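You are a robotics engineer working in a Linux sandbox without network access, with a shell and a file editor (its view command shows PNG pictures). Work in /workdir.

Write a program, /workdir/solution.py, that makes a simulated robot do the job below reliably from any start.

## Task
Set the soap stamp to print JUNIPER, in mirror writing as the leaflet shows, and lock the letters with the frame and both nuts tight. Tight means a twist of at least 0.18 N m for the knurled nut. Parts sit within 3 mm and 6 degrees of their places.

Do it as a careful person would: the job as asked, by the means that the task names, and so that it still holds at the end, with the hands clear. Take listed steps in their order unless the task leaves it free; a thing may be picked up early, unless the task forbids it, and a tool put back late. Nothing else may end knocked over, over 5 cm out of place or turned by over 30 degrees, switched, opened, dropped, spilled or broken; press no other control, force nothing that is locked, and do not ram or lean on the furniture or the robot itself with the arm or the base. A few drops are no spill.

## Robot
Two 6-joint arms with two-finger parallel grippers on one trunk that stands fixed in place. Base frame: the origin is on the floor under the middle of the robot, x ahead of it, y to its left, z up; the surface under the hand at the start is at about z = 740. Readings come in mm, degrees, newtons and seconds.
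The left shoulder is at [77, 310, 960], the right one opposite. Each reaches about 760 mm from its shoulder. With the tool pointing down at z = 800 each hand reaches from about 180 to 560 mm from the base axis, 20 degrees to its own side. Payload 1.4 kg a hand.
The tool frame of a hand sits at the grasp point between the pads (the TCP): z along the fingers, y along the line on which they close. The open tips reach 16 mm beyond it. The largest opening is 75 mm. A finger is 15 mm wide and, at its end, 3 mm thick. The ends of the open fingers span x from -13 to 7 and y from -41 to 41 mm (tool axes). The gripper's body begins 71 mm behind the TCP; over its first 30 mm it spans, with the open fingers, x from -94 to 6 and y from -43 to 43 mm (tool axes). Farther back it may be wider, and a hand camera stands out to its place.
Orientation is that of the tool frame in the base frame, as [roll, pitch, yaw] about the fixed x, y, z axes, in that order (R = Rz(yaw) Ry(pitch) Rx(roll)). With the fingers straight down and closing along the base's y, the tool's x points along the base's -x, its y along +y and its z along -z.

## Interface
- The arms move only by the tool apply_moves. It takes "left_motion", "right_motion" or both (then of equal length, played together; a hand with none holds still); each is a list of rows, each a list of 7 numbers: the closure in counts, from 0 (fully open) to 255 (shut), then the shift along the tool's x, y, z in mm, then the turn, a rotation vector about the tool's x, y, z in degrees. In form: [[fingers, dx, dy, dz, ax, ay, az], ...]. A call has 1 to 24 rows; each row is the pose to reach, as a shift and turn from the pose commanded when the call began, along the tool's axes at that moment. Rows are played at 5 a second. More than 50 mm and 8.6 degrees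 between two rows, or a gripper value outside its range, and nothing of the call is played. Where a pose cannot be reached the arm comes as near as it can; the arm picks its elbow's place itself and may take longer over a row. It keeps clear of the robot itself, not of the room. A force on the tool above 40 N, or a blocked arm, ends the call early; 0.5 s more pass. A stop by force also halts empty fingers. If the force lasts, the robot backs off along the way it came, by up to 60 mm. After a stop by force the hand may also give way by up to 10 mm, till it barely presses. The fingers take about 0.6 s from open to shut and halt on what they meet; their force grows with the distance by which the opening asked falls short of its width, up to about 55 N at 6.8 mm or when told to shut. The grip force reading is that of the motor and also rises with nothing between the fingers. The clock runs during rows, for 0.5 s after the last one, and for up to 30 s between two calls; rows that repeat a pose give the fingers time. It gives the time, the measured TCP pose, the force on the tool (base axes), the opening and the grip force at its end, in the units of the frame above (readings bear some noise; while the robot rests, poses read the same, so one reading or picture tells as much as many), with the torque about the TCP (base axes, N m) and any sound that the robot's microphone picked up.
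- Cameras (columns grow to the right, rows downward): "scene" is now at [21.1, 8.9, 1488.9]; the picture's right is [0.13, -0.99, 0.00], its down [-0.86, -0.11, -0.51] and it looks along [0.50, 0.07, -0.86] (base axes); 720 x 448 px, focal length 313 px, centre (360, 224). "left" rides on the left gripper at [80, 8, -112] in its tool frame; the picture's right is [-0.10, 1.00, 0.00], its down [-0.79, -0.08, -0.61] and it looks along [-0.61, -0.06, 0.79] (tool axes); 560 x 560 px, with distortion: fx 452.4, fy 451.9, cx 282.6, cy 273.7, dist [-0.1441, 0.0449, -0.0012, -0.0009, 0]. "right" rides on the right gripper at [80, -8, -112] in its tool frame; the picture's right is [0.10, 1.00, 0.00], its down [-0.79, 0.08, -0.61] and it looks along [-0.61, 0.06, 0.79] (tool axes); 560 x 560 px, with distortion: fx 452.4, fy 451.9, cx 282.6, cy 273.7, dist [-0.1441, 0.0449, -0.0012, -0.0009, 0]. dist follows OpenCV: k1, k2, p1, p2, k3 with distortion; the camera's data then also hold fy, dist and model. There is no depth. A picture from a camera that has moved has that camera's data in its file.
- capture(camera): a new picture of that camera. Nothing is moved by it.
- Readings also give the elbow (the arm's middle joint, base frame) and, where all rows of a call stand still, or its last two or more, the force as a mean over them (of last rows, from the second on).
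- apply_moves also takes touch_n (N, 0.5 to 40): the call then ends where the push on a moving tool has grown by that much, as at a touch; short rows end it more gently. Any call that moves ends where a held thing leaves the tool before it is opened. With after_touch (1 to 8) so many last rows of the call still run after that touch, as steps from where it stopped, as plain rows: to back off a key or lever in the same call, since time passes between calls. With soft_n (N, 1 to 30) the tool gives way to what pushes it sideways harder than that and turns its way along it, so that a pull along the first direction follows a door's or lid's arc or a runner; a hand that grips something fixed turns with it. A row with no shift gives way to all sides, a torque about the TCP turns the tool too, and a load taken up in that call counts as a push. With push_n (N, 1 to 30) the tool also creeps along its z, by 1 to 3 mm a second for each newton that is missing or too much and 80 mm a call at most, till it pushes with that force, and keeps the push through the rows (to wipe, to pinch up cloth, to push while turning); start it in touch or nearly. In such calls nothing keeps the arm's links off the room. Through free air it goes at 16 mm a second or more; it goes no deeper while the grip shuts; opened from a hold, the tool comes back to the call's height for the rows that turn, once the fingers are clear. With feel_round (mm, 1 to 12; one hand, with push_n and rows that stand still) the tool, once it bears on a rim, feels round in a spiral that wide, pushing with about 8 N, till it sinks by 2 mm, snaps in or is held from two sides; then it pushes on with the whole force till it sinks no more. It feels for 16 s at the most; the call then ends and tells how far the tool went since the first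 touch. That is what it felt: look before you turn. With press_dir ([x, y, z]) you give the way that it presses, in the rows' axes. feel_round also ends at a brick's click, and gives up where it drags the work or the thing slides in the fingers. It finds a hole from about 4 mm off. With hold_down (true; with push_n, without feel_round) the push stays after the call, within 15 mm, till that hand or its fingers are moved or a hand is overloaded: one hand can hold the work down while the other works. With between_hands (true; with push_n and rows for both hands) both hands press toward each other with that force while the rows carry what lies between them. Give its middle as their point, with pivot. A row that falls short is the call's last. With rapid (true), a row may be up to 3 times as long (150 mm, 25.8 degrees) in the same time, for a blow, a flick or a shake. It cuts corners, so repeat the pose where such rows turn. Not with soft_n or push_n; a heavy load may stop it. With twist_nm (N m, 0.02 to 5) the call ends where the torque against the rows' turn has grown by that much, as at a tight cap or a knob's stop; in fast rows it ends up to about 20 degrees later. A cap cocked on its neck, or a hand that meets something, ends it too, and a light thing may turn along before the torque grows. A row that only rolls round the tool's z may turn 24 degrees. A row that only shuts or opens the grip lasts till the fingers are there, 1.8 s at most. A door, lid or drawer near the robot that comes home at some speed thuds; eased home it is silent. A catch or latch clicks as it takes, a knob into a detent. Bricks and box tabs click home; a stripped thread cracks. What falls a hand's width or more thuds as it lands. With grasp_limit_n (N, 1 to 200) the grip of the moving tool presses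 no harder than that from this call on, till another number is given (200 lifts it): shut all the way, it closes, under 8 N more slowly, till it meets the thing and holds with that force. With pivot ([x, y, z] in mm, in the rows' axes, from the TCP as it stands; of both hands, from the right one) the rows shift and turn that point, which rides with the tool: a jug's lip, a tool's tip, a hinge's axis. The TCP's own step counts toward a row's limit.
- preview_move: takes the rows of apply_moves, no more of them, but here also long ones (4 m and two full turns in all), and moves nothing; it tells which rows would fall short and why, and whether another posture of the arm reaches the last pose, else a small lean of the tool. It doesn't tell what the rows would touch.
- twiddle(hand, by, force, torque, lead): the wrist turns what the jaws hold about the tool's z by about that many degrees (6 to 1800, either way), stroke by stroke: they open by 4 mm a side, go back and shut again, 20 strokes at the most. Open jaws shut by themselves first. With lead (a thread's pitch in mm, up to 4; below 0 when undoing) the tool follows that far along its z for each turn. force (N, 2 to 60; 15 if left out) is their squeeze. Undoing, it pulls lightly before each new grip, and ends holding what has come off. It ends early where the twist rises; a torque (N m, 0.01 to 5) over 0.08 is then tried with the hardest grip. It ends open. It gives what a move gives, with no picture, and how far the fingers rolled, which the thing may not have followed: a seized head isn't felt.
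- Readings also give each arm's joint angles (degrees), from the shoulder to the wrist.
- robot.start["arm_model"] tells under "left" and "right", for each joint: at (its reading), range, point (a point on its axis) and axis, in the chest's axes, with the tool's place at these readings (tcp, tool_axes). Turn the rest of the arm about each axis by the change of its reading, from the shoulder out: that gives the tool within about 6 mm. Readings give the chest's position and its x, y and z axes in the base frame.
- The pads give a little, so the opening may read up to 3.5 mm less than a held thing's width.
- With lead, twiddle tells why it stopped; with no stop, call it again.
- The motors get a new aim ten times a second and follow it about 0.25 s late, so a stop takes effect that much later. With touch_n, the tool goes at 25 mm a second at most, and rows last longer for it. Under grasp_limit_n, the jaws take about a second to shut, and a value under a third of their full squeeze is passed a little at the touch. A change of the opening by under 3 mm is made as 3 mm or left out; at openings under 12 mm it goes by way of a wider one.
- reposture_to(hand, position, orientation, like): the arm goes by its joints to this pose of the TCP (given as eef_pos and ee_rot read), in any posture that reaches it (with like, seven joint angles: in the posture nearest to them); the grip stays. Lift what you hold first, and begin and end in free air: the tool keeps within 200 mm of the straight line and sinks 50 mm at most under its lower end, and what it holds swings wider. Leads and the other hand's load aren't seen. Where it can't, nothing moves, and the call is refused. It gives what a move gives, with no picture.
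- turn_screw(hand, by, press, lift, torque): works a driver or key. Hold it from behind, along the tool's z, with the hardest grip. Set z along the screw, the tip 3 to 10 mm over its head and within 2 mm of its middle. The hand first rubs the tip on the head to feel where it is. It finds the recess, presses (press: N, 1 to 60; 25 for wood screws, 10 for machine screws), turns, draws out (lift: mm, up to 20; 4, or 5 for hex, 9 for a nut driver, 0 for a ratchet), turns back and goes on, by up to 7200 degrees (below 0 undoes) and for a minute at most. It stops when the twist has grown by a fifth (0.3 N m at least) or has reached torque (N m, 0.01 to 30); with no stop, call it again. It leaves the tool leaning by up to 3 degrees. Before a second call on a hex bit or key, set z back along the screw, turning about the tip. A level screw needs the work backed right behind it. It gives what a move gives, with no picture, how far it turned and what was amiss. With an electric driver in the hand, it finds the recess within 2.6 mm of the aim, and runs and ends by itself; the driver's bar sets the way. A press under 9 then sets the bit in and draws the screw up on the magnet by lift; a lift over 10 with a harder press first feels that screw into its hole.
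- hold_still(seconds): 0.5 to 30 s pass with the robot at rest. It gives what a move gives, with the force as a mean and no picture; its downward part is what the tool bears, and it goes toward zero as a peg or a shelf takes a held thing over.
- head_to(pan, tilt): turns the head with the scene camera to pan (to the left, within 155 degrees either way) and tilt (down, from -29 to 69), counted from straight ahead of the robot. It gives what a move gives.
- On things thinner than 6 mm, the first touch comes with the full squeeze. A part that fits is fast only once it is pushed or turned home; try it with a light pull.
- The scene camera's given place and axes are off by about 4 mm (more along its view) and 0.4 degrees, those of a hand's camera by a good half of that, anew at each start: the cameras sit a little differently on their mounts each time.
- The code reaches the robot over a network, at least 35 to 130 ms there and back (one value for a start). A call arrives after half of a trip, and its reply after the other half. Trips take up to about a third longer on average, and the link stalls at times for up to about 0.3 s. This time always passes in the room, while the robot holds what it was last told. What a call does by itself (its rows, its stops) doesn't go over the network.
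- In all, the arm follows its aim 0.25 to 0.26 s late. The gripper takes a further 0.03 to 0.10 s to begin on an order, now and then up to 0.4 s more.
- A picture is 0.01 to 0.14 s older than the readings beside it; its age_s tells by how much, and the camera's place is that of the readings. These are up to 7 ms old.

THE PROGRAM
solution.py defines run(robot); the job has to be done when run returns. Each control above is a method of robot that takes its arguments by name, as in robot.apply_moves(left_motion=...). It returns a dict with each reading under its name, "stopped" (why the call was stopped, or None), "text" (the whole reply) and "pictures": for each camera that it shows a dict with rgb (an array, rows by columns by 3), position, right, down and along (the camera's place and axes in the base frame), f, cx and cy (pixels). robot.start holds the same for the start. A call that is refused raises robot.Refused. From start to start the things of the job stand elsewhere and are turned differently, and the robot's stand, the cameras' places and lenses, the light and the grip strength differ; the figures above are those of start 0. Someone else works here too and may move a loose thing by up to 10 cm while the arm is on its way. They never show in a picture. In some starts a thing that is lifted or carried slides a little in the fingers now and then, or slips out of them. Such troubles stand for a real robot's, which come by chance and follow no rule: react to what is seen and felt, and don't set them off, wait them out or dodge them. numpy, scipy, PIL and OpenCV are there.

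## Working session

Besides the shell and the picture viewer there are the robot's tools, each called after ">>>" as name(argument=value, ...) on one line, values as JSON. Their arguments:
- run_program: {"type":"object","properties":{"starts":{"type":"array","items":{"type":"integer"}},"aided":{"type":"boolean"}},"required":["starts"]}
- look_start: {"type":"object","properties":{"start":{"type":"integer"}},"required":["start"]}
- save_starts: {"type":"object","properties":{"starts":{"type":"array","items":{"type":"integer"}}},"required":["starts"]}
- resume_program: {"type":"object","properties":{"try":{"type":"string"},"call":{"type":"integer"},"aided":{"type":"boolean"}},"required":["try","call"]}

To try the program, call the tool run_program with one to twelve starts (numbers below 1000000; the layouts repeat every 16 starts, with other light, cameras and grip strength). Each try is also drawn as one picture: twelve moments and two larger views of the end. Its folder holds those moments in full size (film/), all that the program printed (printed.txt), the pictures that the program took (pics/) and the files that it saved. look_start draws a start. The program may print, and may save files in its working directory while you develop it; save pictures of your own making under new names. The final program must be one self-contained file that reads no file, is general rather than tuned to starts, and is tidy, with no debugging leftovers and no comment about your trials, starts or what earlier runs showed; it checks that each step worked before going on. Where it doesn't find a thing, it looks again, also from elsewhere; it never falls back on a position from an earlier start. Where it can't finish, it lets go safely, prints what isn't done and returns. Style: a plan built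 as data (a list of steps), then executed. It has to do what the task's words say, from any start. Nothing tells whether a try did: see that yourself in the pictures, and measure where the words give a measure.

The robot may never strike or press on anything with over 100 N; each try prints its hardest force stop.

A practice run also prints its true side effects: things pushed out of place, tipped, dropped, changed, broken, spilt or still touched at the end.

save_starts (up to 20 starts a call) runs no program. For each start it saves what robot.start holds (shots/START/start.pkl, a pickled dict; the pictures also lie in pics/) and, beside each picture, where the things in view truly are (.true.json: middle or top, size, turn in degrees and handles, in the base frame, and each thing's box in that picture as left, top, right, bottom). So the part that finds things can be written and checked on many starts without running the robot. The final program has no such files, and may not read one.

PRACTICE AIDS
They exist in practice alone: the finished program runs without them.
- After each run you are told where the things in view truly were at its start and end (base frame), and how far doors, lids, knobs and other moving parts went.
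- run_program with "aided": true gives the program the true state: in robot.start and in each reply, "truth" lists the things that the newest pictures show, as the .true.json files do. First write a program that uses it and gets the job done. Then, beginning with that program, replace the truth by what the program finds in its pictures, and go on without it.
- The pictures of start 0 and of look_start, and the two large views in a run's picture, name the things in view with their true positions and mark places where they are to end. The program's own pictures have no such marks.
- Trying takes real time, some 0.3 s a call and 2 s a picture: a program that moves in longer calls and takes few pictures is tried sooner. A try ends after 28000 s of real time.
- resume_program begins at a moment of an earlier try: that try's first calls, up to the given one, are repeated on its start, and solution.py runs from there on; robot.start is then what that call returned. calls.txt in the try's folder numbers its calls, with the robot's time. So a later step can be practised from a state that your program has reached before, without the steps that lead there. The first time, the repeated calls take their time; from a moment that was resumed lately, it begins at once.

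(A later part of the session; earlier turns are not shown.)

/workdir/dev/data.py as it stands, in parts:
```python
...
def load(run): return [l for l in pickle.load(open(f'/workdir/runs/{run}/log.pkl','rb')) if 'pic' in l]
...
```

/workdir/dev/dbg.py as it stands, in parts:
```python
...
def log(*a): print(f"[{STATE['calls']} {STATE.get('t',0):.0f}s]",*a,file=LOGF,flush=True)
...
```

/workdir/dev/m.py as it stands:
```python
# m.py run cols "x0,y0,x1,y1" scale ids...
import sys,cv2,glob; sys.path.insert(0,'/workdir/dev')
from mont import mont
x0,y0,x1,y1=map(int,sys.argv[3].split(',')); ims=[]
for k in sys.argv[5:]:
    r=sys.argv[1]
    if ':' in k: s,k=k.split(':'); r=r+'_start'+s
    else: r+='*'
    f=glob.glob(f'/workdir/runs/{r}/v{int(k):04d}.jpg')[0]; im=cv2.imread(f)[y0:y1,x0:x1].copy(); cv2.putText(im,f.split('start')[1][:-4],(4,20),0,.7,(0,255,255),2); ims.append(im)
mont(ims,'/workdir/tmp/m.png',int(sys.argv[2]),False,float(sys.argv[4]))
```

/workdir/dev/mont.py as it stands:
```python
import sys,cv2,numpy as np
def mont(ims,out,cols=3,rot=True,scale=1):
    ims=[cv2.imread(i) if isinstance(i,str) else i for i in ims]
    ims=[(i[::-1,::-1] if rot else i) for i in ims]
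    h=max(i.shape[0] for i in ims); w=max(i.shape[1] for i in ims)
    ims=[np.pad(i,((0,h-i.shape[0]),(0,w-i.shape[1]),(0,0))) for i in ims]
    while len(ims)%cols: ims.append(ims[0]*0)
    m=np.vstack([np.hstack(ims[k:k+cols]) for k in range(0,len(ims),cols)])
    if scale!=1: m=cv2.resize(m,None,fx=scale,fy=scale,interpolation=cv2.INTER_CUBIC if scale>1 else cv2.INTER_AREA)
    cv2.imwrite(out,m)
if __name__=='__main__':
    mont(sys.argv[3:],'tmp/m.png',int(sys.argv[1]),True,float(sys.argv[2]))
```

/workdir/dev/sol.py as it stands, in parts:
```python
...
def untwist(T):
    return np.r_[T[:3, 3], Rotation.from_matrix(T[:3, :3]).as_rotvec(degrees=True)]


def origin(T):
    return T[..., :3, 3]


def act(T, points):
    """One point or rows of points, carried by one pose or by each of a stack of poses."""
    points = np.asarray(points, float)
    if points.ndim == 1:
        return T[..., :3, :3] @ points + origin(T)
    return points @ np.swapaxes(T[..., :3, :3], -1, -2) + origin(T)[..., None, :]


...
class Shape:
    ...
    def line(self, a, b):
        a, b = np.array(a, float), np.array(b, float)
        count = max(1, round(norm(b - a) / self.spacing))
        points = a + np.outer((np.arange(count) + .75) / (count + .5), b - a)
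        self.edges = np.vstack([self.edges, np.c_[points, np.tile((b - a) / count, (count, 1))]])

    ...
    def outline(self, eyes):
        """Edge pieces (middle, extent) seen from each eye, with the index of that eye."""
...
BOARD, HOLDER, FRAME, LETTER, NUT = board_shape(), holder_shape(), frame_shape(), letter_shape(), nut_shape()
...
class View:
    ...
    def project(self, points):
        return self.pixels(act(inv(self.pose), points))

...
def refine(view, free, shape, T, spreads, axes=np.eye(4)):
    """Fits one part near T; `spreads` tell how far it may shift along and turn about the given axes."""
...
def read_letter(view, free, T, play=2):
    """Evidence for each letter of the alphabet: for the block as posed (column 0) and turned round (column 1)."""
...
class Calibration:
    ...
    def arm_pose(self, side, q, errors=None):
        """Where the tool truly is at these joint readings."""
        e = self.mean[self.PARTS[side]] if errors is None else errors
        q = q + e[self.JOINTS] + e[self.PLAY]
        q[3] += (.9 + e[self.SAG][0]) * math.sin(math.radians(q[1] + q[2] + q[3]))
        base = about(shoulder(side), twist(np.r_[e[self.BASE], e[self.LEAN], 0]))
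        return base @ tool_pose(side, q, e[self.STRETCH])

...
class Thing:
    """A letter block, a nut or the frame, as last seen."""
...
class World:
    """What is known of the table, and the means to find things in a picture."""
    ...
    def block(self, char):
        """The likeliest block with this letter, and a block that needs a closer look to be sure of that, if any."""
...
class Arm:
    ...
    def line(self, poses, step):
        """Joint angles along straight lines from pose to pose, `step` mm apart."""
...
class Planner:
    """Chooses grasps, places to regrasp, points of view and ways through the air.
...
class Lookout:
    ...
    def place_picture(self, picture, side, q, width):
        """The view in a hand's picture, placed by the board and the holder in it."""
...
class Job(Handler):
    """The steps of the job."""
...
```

```bash
cd /workdir; for s in 11 6 4 9; do echo == $s; grep -A8 'CRASH' runs/021_start$s/log.txt; grep 'SET\|FRAMED\|SCREWED\|END\|FAILED' runs/021_start$s/log.txt | cut -c1-110 | head -24; done
```

```text
== 11
[45 103s] SET J [37.6] [[476.0, 212.0, 760.0]] j[37  0 26]/0 cpu 30
[64 136s] SET U [25.6] [[476.0, 212.0, 760.0]] j[37  0 26]/0 u[21  1 26]/0 cpu 33
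[72 152s] SETBACK the left arm stopped: stopped in row 9 (left hand): the held thing left the tool; the comman
[140 297s] SETBACK the held thing cannot be made out
[144 304s] SETBACK the held thing cannot be made out
[148 309s] SETBACK the held thing cannot be made out
[152 314s] SETBACK the held thing cannot be made out
[156 319s] SETBACK the held thing cannot be made out
[160 324s] SETBACK the held thing cannot be made out
[180 365s] END cpu 62
== 6
[112 189s] SET J [37.6] [[528.0, 140.0, 760.0]] j[33  0 26]/0 cpu 41
[122 210s] SETBACK the held thing cannot be made out
[160 272s] SET U [25.6] [[528.0, 140.0, 760.0]] j[37  0 26]/0 u[25 -1 26]/0 cpu 52
[188 320s] SETBACK letter N is not in its place
[201 348s]   PICK FAILED 29.9
[201 348s] SETBACK a stray part could not be picked up
[210 364s] SETBACK no grasp is within reach
[217 381s] SETBACK no grasp is within reach
[224 400s] SETBACK no grasp is within reach
[232 418s] SETBACK no grasp is within reach
[233 423s] END cpu 73
== 4
[46 104s] SET J [37.6] [[530.0, 213.0, 760.0]] j[37  1 26]/0 cpu 27
[99 214s] SETBACK the held thing cannot be made out
[140 288s] SET U [25.6] [[530.0, 213.0, 760.0]] j[37  1 26]/0 u[21 -1 26]/0 cpu 48
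[151 309s] SETBACK the held thing cannot be made out
[155 316s] SETBACK the held thing cannot be made out
[159 321s] SETBACK the held thing cannot be made out
[163 325s] SETBACK the held thing cannot be made out
[167 330s] SETBACK the held thing cannot be made out
[171 334s] SETBACK the held thing cannot be made out
[175 339s] SETBACK the held thing cannot be made out
[179 344s] SETBACK the held thing cannot be made out
[183 348s] SETBACK the held thing cannot be made out
[187 353s] SETBACK the held thing cannot be made out
[191 358s] SETBACK the held thing cannot be made out
[195 362s] SETBACK the held thing cannot be made out
[195 362s] END cpu 55
== 9
[120 263s] SET J [36.4] [[593.0, 60.0, 760.0]] j[37  0 26]/0 cpu 56
[124 275s]   PICK FAILED 24.2
[169 357s] SET U [25.6] [[593.0, 60.0, 760.0]] j[37 -1 26]/0 u[25  0 26]/0 cpu 67
[289 508s] SET N [12.4] [[593.0, 60.0, 760.0]] j[37  0 26]/0 u[25  0 26]/0 n[13  0 26]/0 cpu 82
[299 533s]   PICK FAILED 30.4
[380 671s] SET I [1.] [[593.0, 60.0, 760.0]] j[37  0 26]/0 u[25  0 26]/0 n[13  0 26]/0 i[ 0 -1 26]/0 cpu 108
[411 719s] SET P [-10.4] [[593.0, 60.0, 760.0]] j[37  0 26]/0 u[25  0 26]/0 n[13  0 26]/0 i[ 1  0 26]/0 p[-12 
[435 757s] SETBACK the held thing cannot be made out
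[455 797s]   PICK FAILED 30.0
[458 801s]   PICK FAILED 30.0
[461 805s]   PICK FAILED 30.0
[464 808s]   PICK FAILED 30.0
[467 812s]   PICK FAILED 30.0
[470 815s]   PICK FAILED 30.0
[473 819s]   PICK FAILED 30.0
[476 823s]   PICK FAILED 30.0
[485 851s]   PICK FAILED 30.0
[492 864s]   PICK FAILED 30.4
[492 864s] SETBACK no grasp took hold as it should
[505 890s]   PICK FAILED 30.0
[565 975s] SETBACK the letter does not go into the pocket
[633 1081s] SETBACK the way is out of reach
[637 1086s] SETBACK the held thing cannot be made out
[641 1090s] SETBACK the held thing cannot be made out
```

```bash
cd /workdir; cat > dev/l.sh <<'E'
#!/bin/bash
# l.sh RUN START from to
awk -v a=$3 -v b=$4 '{n=substr($1,2)+0} n>=a&&n<=b' /workdir/runs/$1_start$2/log.txt | grep -v "${5:- new \| look }" | sed 's/  */ /g; s/\[ /[/g; s/^\[\([0-9]*\) [0-9]*s\]/\1/' | cut -c1-150
E
chmod +x dev/l.sh; dev/l.sh 021 11 34 64; echo; dev/l.sh 021 11 120 141
```

```text
34 in hand [32.7 -1.3 26.7 -9. 0.8 -0.2] slip [-0.4 0.4 0.6] true:j d[1.1 2.2 -0.9] z780 yaw-89.0 tilt8
35 [32.5 -3.2 16.6 -9.3 -0.1 0. ]
36 [34.5 1.1 16.5 -8.4 -0.5 -0.1]
37 [34.2 1.6 13. -0.9 -0.1 0. ]
38 [33.3 0.1 12.7 -1. -0. 0. ]
39 in hand [33.7 0.4 13.1 -0.8 -0.7 -0. ] slip [0.2 -0. -0.6] true:j d[2.1 2.5 -0.4] z766 yaw-89.0 tilt1
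40 [38.5 -0.7 14.4 -1.2 0. 0.1]
41 [38.6 -0.4 14.9 -1.2 0. 0.1]
42 in hand [37.8 -0.6 14.8 -1.3 0.2 0.1] slip [-0. 0. 0.1] true:j d[1.2 2.2 -0.7] z768 yaw-89.0 tilt1
43 [38. -0.2 15. -1.3 0.1 0.1]
45 read J1 2.00/0.56
45 SET J [37.6] [[476.0, 212.0, 760.0]] j[37 0 26]/0 cpu 30
45 pick U [283.4 135.2 752.4] tilt 0 left [-3.5 0. 20. ] 18 lean 0 direct
52 picked 16.6
54 in hand [25.6 0.1 51.7 -4.8 -0.7 0.1] slip [0. 0.3 0.7] true:u d[1.5 2.5 0.1] z804 yaw-89.0 tilt5
55 [21.5 -2.1 27.4 -8.8 0. -0.2]
56 in hand [20.6 -3.5 27.2 -8.9 2.2 -0.1] slip [0.3 0.1 -2.1] true:u d[1.7 1.8 0.5] z779 yaw-89.0 tilt9
57 [21.1 -1.8 18.3 -8.9 0.3 -0. ]
58 [21.3 1. 17.4 -8.4 0.3 0.1]
59 [20.7 1. 13.8 -1.2 0.2 0.2]
60 [20.7 -0.2 14. -1.5 0.2 0.2]
61 in hand [30.3 -0.3 16.6 -1.7 -23. -0. ] slip [1.6 0.7 23.1] true:u d[1.4 -1.4 1.1] z767 yaw-89.0 tilt2
62 [30.3 -0.1 16.9 -1.6 -23. -0.1]
64 read J1 2.00/0.46 U2 0.25/0.28
64 SET U [25.6] [[476.0, 212.0, 760.0]] j[37 0 26]/0 u[21 1 26]/0 cpu 33
64 pick N [281.8 300.6 752.5] tilt 0 left [-5.5 -0. 17. ] 18 lean 23 direct

122 picked 16.9
126 in hand [13.9 0.1 52.3 -4.5 -0.9 -0.1] slip [-0.3 0. 0.8] true:n d[0.6 3.2 -0.2] z805 yaw-89.0 tilt5
127 [8.5 -1.6 26.3 -8.8 0. -0.1]
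128 in hand [11.8 -2.2 25.7 -8.9 -7.4 0.6] slip [1.6 1.2 7.4] true:n d[1.2 0.6 -1.1] z779 yaw-89.0 tilt9
129 [9. -2.9 16.5 -9.1 -0.1 -0. ]
130 [9.7 1.1 16.4 -8.2 -0.2 0.1]
131 [8.5 1.8 13.9 -0.9 0. 0.4]
132 [8.4 0.6 13.2 -1.1 0. 0.4]
133 in hand [7.6 0.1 9.1 -1.4 21.6 -0. ] slip [5.1 3.5 -21.7] true:n d[0.9 -1.3 -6.3] z767 yaw-89.0 tilt8
134 [17.9 -0.4 14.6 -0.9 -0.4 -0.3]
135 [17.3 -0.1 15. -0.8 -0.2 -0.3]
136 in hand [9.9 -0.1 10.3 -0.5 36.7 -0.5] slip [5.2 3.5 -36.9] true:n d[0.5 -4.5 -10.7] z771 yaw-89.0 tilt13
137 [20.8 1.8 23.7 -0.4 -0.2 -0.1]
138 [21. 2. 26.6 -0.4 -1.7 -0. ]
139 [20.7 2.2 26.2 -0.5 -1.5 -0. ]
140 SETBACK the held thing cannot be made out
```

```bash
cd /workdir; python3 dev/m.py 021 4 420,260,820,660 .8 11:42 11:54 11:61 11:126 11:128 11:133 11:140 4:151 4:99 6:122 9:435 9:637
```

```text
(no output)
```

View /workdir/tmp/m.png

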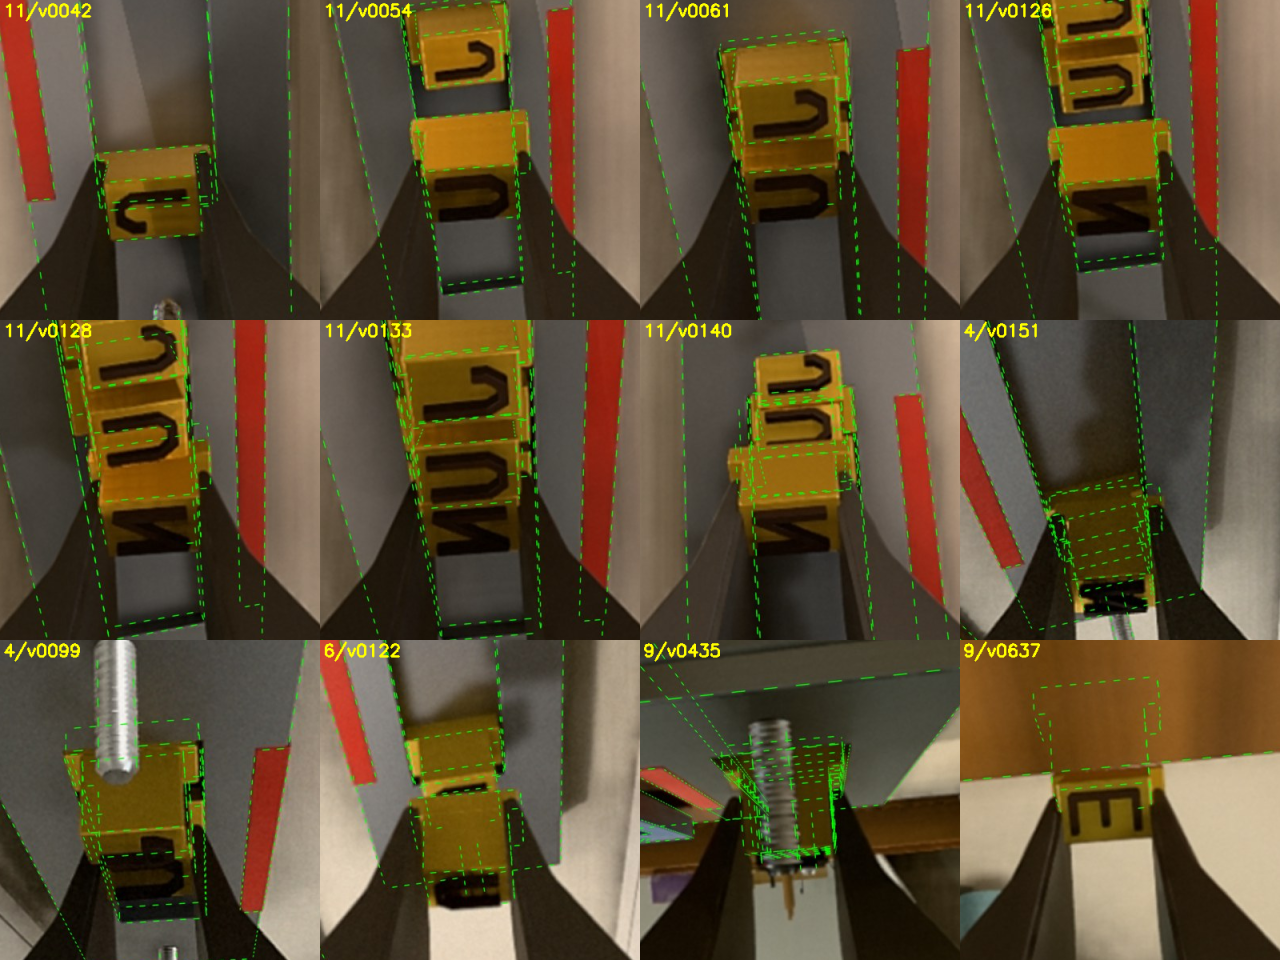

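```bash
cd /workdir; dev/l.sh 021 9 20 100 | grep -v '^[0-9]* \[' | cut -c1-140; dev/l.sh 021 9 100 510 | grep -B1 'FAILED' | grep -v '^--' | head -12;  dev/l.sh 021 6 20 112 | grep -v '^[0-9]* \[' ; cd dev; python3 - <<'E'
import pickle,glob,numpy as np
np.set_printoptions(precision=2,suppress=True)
for s in (4,6,9,11):
    last=None; out=[]
    for f in sorted(glob.glob(f'../runs/021_start{s}/s0*.pkl')):
        d=pickle.load(open(f,'rb')); T=[t for t in d['things'] if t[0]=='letter' and t[3].max(1).argmax()==2]
        if T and str(T[0][3][2])!=last: last=str(T[0][3][2]); out.append(f[-8:-4]+last)
    print(s,*out[:12])
E
```

```text
88 pick J [438.1 100.6 752.5] tilt 0 left [-3.5 0. 20. ] 18 lean 45 direct
93 lost L [477.6 0. 760.2]
96 picked 16.6
98 in hand [35.4 -1.5 50.3 4.3 0.3 0.2] slip [0.3 -0.4 0.1] true:j d[-1. 0.3 0.8] z802 yaw-88.0 tilt4
100 in hand [33. 2.5 30.1 9.4 1.2 -0.2] slip [0.1 -0.5 1.3] true:j d[-1.1 1.7 0.4] z782 yaw-88.0 tilt10
120 pick U [589.5 -84.9 756.6] tilt 20 right [-0. -0. 16.] 12 lean 29 [477.5 -10.8 747.8 0. 0. 0. ]
124 PICK FAILED 24.2
294 pick I [454.6 -141.7 752.5] tilt 0 right [-0. -0. 17.] 18 lean 0 [502.3 -96.6 747.8 0. 0. -60. ]
299 PICK FAILED 30.4
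451 pick E [478.2 37.3 760.4] tilt 0 left [-5.5 -0. 17. ] 18 lean 45 direct
455 PICK FAILED 30.0
455 pick E [478.1 37.2 760.4] tilt 0 left [-5.5 0. 17. ] 18 lean 45 direct
458 PICK FAILED 30.0
458 pick E [478.2 37.2 760.4] tilt 0 left [-5.5 -0. 17. ] 18 lean 45 direct
461 PICK FAILED 30.0
461 pick E [478.2 37. 760.4] tilt 0 left [-5.5 -0. 17. ] 18 lean 45 direct
464 PICK FAILED 30.0
22 lost I [341.2 118.1 752.5]
22 pick J [370.6 266.7 760.4] tilt 0 left [0. 0. 17.] 18 lean 0 direct
31 picked 17.0
33 in hand [36. -0.9 47.8 4.6 -1.6 -0.2] slip [-0.4 -0.2 1.7] true:j d[5. 0.3 -0.7] z801 yaw-90.0 tilt5
35 in hand [34.5 1.7 26.4 8.7 -0.6 0. ] slip [-0.1 -0. 0.3] true:j d[4.9 -0.5 -0.2] z779 yaw-90.0 tilt9
40 in hand [32.9 -0.6 13.8 0.9 0. 0.2] slip [0.1 -0.1 -0. ] true:j d[5.4 -0. -0.7] z767 yaw-90.0 tilt2
43 in hand [35.9 -0.5 16. 0.8 1.7 0.3] slip [-0.1 -0.2 -1.7] true:j d[5.5 -0.4 -0.5] z769 yaw-90.0 tilt2
46 in hand [35.6 -0.1 14.2 0.8 3.9 0.1] slip [-0.3 -0.2 -3.5] true:j d[4.9 -0.5 0.7] z766 yaw-90.0 tilt1
49 in hand [35.3 -0.5 14.2 0.9 -0.7 -0.1] slip [0.2 -0. 1.1] true:j d[5.5 -0.3 -0.3] z767 yaw-90.0 tilt3
52 in hand [35.4 -0.4 14.3 0.9 0. 0.1] slip [0.1 -0.1 0.1] true:j d[5.6 0.5 -0.2] z767 yaw-90.0 tilt2
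54 in hand [34.9 -0.9 37.5 0.7 -3.1 0.2] slip [0.3 0.4 3.3] true:j d[5.1 0.7 -1.1] z791 yaw-90.0 tilt2
56 in hand [34. 1.4 27.7 9. -0.7 -0.3] slip [-0.1 -0. 0.4] true:j d[5.6 1. -1. ] z781 yaw-90.0 tilt9
61 in hand [34.7 -0.6 13.8 1. -0.7 -0.2] slip [0.1 0. 0.6] true:j d[5.4 -0.7 -0.7] z767 yaw-90.0 tilt2
64 in hand [35.4 -0.1 15.2 1. 2.7 0.1] slip [-0.3 -0.1 -2.7] true:j d[4.9 -0.2 -0.3] z768 yaw-90.0 tilt2
67 in hand [34.9 0.1 14.2 0.7 3.2 0.1] slip [-0.3 -0.2 -3. ] true:j d[5.2 0.2 0.7] z766 yaw-90.0 tilt1
70 in hand [35.5 0.1 14.1 1. -2. -0.1] slip [0.3 0.2 2.6] true:j d[5.1 -0.3 -0.4] z767 yaw-90.0 tilt3
73 in hand [35.1 -0.4 14.5 0.8 1.8 -0.1] slip [-0.1 -0.2 -1.3] true:j d[5.6 0.4 -0. ] z767 yaw-90.0 tilt1
75 in hand [35.9 -0.5 38.5 0.6 -1.4 -0. ] slip [0.3 0.4 3.4] true:j d[5.5 0.2 0. ] z791 yaw-90.0 tilt0
77 in hand [33.8 0.9 26.3 8.6 -0.6 -0.1] slip [-0.1 -0. 0.6] true:j d[5.2 1.1 -0.3] z779 yaw-90.0 tilt9
82 in hand [34.6 -0.6 13.6 1. -1. -0.1] slip [0.1 0. 0.8] true:j d[5.4 -0.6 -0.9] z767 yaw-90.0 tilt2
85 in hand [35.3 -0.5 15.3 0.7 3.7 0.3] slip [-0.4 -0.2 -3.6] true:j d[5.6 -0.3 -0.3] z768 yaw-90.0 tilt3
88 in hand [34.9 -0.3 14.1 0.9 2.7 0.2] slip [-0.2 -0.1 -2.1] true:j d[4.8 0.3 0.6] z766 yaw-90.0 tilt1
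91 in hand [36.4 -0.2 14.1 1.1 -0.6 -0. ] slip [0.2 -0. 0.7] true:j d[4.7 -0.4 -0.4] z767 yaw-90.0 tilt3
94 in hand [35.2 -0.2 14.5 0.9 0.4 -0. ] slip [0. -0.1 -0.3] true:j d[4.8 0.5 0. ] z767 yaw-90.0 tilt2
96 in hand [36.5 -0.7 38.6 0.8 -3.2 0.1] slip [0.4 0.4 3.9] true:j d[5.3 -0.9 0.1] z791 yaw-90.0 tilt2
98 in hand [34.2 1.4 27.5 8.7 -0.6 -0. ] slip [-0.1 0. 0.5] true:j d[5.8 -0.3 -0.1] z780 yaw-90.0 tilt9
103 in hand [37.6 -0.6 15.9 1.1 -21.6 -0.3] slip [-1.3 -1. 21.7] true:j d[5.4 -1.2 0.5] z767 yaw-90.0 tilt2
112 read J2 0.45/0.67 J2 0.31/0.43 J2 0.47/0.45
112 SET J [37.6] [[528.0, 140.0, 760.0]] j[33 0 26]/0 cpu 41
112 pick U [342.1 42. 752.5] tilt 0 left [-7.5 -0. 17. ] 18 lean 15 direct
4 0010[0.08 0.72] 0016[2.17 2.85] 0020[2.69 4.2 ] 0105[3.62 5.88] 0144[5.88 3.62] 0149[7.79 5.49]
6 0007[0.46 0.78] 0009[0.79 1.49] 0011[0.94 1.82] 0015[1.17 2.35] 0022[3.81 5.01] 0165[5.01 3.81] 0170[7.06 5.91] 0215[8.44 6.86]
9 0010[1.4  1.37] 0012[3.23 2.66] 0026[5.58 5.07] 0180[6.36 5.85]
11 0009[2.13 2.09] 0016[2.99 3.5 ] 0020[5.03 5.51] 0032[6.49 7.54] 0068[7.54 6.49] 0083[1.01 1.48] 0087[1.48 1.01] 0092[2.29 1.09] 0102[3.08 1.15] 0108[4.78 2.17] 0119[6.46 3.89] 0126[8.54 5.99]
```

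```bash
cd /workdir; dev/l.sh 021 9 20 100 ' new ' | grep 'look' | tail -14| cut -c1-170; python3 dev/m.py 021 3 0,0,1200,800 .36 6:49 6:165 9:93 9:86 9:124 9:455
```

```text
21 look 15 right [(0.71, 0.54), (0.8, 0.78)] [505. 41.5 -90.1 635.6 63.4 -87.8]
21 look 17 right [(0.62, 0.43), (0.79, 0.67)] [505. 41.5 -90.1 635.5 63.4 -87.8]
21 look 19 right [(0.71, 0.31), (0.81, 0.82)] [505. 41.5 -90.1 635.5 63.4 -87.8]
21 look 21 right [(0.75, 0.63), (0.83, 0.98)] [505. 41.5 -90.1 635.5 63.4 -87.8]
26 look 26 left [(0.24, 0.03), (0.8, 1.0)] [504.9 41.6 -90.1 635.5 63.5 -87.9]
37 look 37 left [(0.45, 0.28), (0.71, 0.93)] [504.9 41.5 -90.1 626. 64.9 -81.1]
37 holder look [626. 64.9 -81.1] [('type hol', [626.0, 64.0, 760.0], -81.0, 0), ('type boa', [505.0, 40.0, 747.0], -90.0, 0)]
54 look 54 right [(0.46, 0.23), (0.85, 1.0)] [504.9 41.6 -90.1 608.7 59.8 -94.3]
54 holder look [608.7 59.8 -94.3] [('type hol', [609.0, 59.0, 760.0], -94.0, 0), ('type boa', [505.0, 40.0, 747.0], -90.0, 0)]
73 look 73 left [(0.32, 0.18), (0.69, 0.93)] [505. 41.7 -90.1 596.6 62.5 -85.4]
73 holder look [596.6 62.5 -85.4] [('type hol', [597.0, 62.0, 760.0], -85.0, 0), ('type boa', [503.0, 40.0, 747.0], -89.0, 0)]
88 holder look [591.8 61.3 -88.5] [('type hol', [593.0, 60.0, 760.0], -88.0, 0), ('type boa', [503.0, 40.0, 747.0], -89.0, 0)]
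98 look 98 left [(0.22, 0.19), (0.76, 0.38)] [512.6 41.6 -88.6 591.6 60.8 -88.5]
100 look 100 left [(0.2, 0.2), (0.76, 0.51)] [512.6 41.6 -88.6 591.6 60.9 -88.5]Traceback (most recent call last):
  File "/workdir/dev/m.py", line 9, in <module>
    f=glob.glob(f'/workdir/runs/{r}/v{int(k):04d}.jpg')[0]; im=cv2.imread(f)[y0:y1,x0:x1].copy(); cv2.putText(im,f.split('start')[1][:-4],(4,20),0,.7,(0,255,255),2); ims.append(im)
      ~~~~~~~~~~~~~~~~~~~~~~~~~~~~~~~~~~~~~~~~~~~~~~~~~^^^
IndexError: list index out of range
```

View /workdir/tmp/m.png

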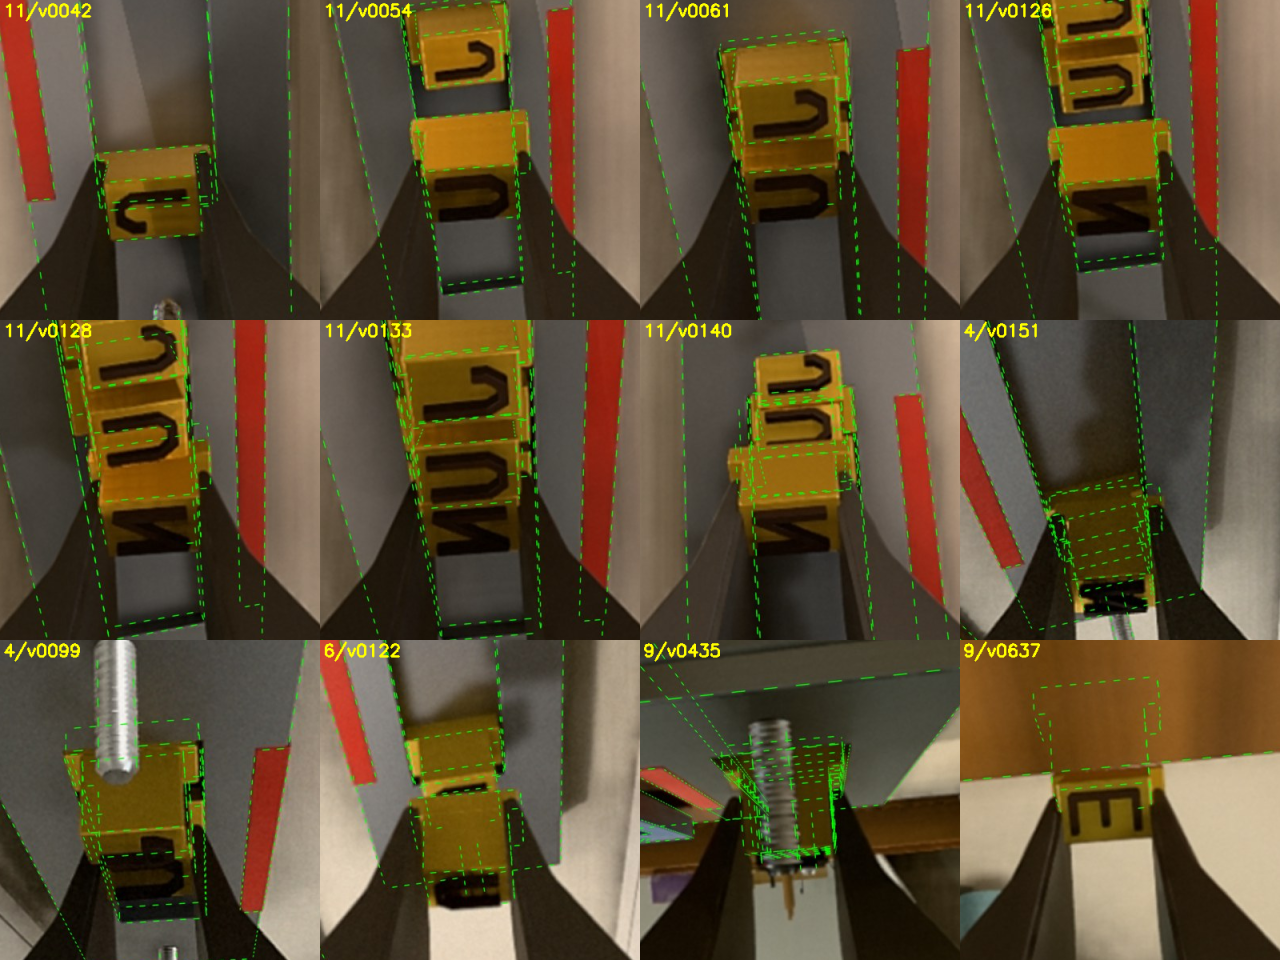

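```bash
cd /workdir; sed -i "s|f=glob.glob(f'/workdir/runs/{r}/v{int(k):04d}.jpg')\[0\]|f=min(glob.glob(f'/workdir/runs/{r}/v*.jpg'),key=lambda f:abs(int(f[-8:-4])-int(k)+.1))|" dev/m.py; python3 dev/m.py 021 3 150,0,1050,700 .47 6:49 6:170 9:93 9:88 9:124 9:455
```

```text
(no output)
```

View /workdir/tmp/m.png

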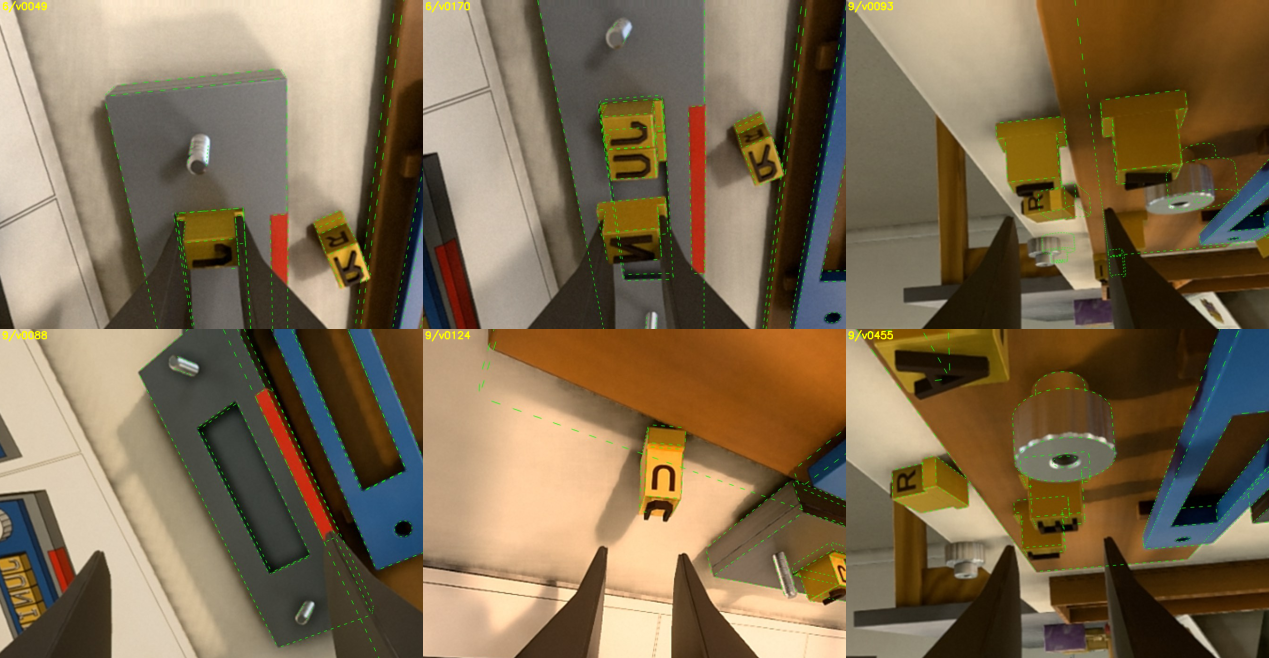

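```bash
cd /workdir; python3 dev/m.py 021 4 480,400,730,600 1.28 6:40 6:43 6:49 6:52 6:105 6:160 6:181 6:186; cd dev; python3 - <<'E'
import pickle,glob,numpy as np
for c in (40,43,46,49,52,105,160):
    d=pickle.load(open(f'../runs/021_start6/s{c:04d}.pkl','rb')) if glob.glob(f'../runs/021_start6/s{c:04d}.pkl') else None
    if d: print(c,d['mean'][58:].round(1),[(t['name'][:8],t['centre']) for t in d['truth'] if 'letter j' in t['name']])
E
```

```text
40 [409.8 138.5 -90.  533.1 138.9 -89.9] [('letter j', [527.0, 106.0, 767.0])]
43 [409.8 138.6 -90.  533.1 138.9 -90. ] [('letter j', [527.0, 103.0, 769.0])]
46 [409.8 138.6 -90.  533.1 138.9 -89.9] [('letter j', [528.0, 103.0, 766.0])]
49 [409.8 138.6 -90.  533.1 138.9 -90. ] [('letter j', [527.0, 104.0, 767.0])]
52 [409.8 138.7 -90.  533.1 138.9 -90. ] [('letter j', [527.0, 103.0, 767.0])]
160 [409.3 138.5 -90.1 533.1 139.  -90.1] [('letter j', [528.0, 103.0, 766.0])]
```

View /workdir/tmp/m.png

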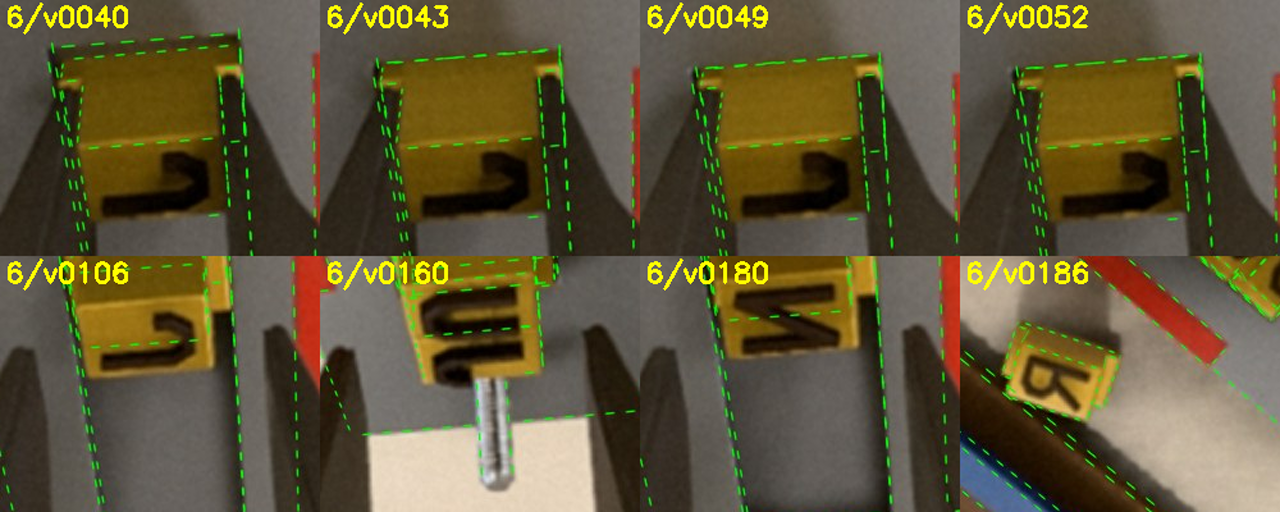

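```bash
cd /workdir; cat > dev/rv.py <<'E'
# replay helpers
import os; os.environ['OPENBLAS_NUM_THREADS']='1'
from sol import *
import pickle,glob,sys,time
from mont import mont
np.set_printoptions(suppress=True,precision=2,linewidth=170)
S={'letter':LETTER,'nut':NUT,'frame':FRAME,'board':BOARD,'holder':HOLDER}
def calls(run): return [int(f[-8:-4]) for f in sorted(glob.glob(f'/workdir/runs/{run}/s[0-9]*.pkl'))]
def load(run,c,place=True):
    d=pickle.load(open(f'/workdir/runs/{run}/s{c:04d}.pkl','rb')); w=World(); w.calibration.mean,w.calibration.spread=d['mean'],d['spread']
    w.things=[Thing(S[a],b,sc,e,S[f]) for a,b,sc,e,f in d['things']]; pic,side,q,width=d['shot']
    f=glob.glob(f'/workdir/runs/{run}/pics/{c:03d}_{side}.*g')+glob.glob(f'/workdir/runs/{run}/p{c:04d}.png'); pic['rgb']=cv2.imread(f[0])[:,:,::-1].copy()
    L=Job.__new__(Job); L.world=w; L.calibration=w.calibration; L.planner=Planner(w); d['job']=L
    v=L.place_picture(pic,side,q,width) if place else None
    d['side']=side; d['tool']=w.calibration.arm_pose(side,q); a=d['arms'][side]; d['load']=None if a[5] is None else w.things[a[5]]; d['held']=a[6]
    return w,v,d
def crop(v,p,r=45,items=(),k=3):
    u=v.project(p).round().astype(int); im=cv2.resize(cv2.getRectSubPix(v.rgb[:,:,::-1].copy(),(2*r+1,2*r+1),tuple(u.astype(float))),None,fx=k,fy=k,interpolation=cv2.INTER_CUBIC)
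    for n,(sh,T) in enumerate(items):
        P=sh.outline(origin(inv(T)@v.pose)[None])[0]
        for a,b in zip(*[(v.project(act(T,P[:,:3]+s*P[:,3:]*.25))-u+r+.5)*k-.5 for s in(-1,1)]): cv2.line(im,tuple((a*16).astype(int)),tuple((b*16).astype(int)),[(0,255,0),(255,0,255),(255,255,0)][n%3],1,cv2.LINE_AA,4)
    return im
E
cd dev; cat > t_p.py <<'E'
from rv import *
ims=[]
for run,cs in [('021_start6',[7,9,15,21,165]),('021_start4',[8,14,20,149]),('021_start11',[14,68,108])]:
  for c in cs:
    c=min(calls(run),key=lambda x:abs(x-c)); w,v,d=load(run,c)
    w2=load(run,min(x for x in calls(run) if x>max(c,24)),False)[0]; t=w2.block('N')[0]; tr=[x for x in d['truth'] if 'letter n' in x['name']]
    if c>30: t=w.block('N')[0]
    m=refine(v,v.free,LETTER,t.pose,[3,3,.3,.3,.3,5]); print(run,c,untwist(m.pose)[5].round(),tr and tr[0]['yaw'],read_letter(v,v.free,m.pose)[2]); ims.append(crop(v,t.centre,50,k=2))
mont(ims,'../tmp/m.png',6,False,1)
E
python3 t_p.py; ls ../runs/021_start9/pics | wc -l; du -sh ../runs/021_start9; df -h /workdir | tail -1
```

```text
374
105M	../runs/021_start9
/dev/vda        252G  3.2G   79G   4% /Traceback (most recent call last):
  File "/workdir/dev/t_p.py", line 5, in <module>
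    c=min(calls(run),key=lambda x:abs(x-c)); w,v,d=load(run,c)
                                                   ~~~~^^^^^^^
  File "/workdir/dev/rv.py", line 12, in load
    f=glob.glob(f'/workdir/runs/{run}/pics/{c:03d}_{side}.*g')+glob.glob(f'/workdir/runs/{run}/p{c:04d}.png'); pic['rgb']=cv2.imread(f[0])[:,:,::-1].copy()
                                                                                                                                     ~^^^
IndexError: list index out of range
```

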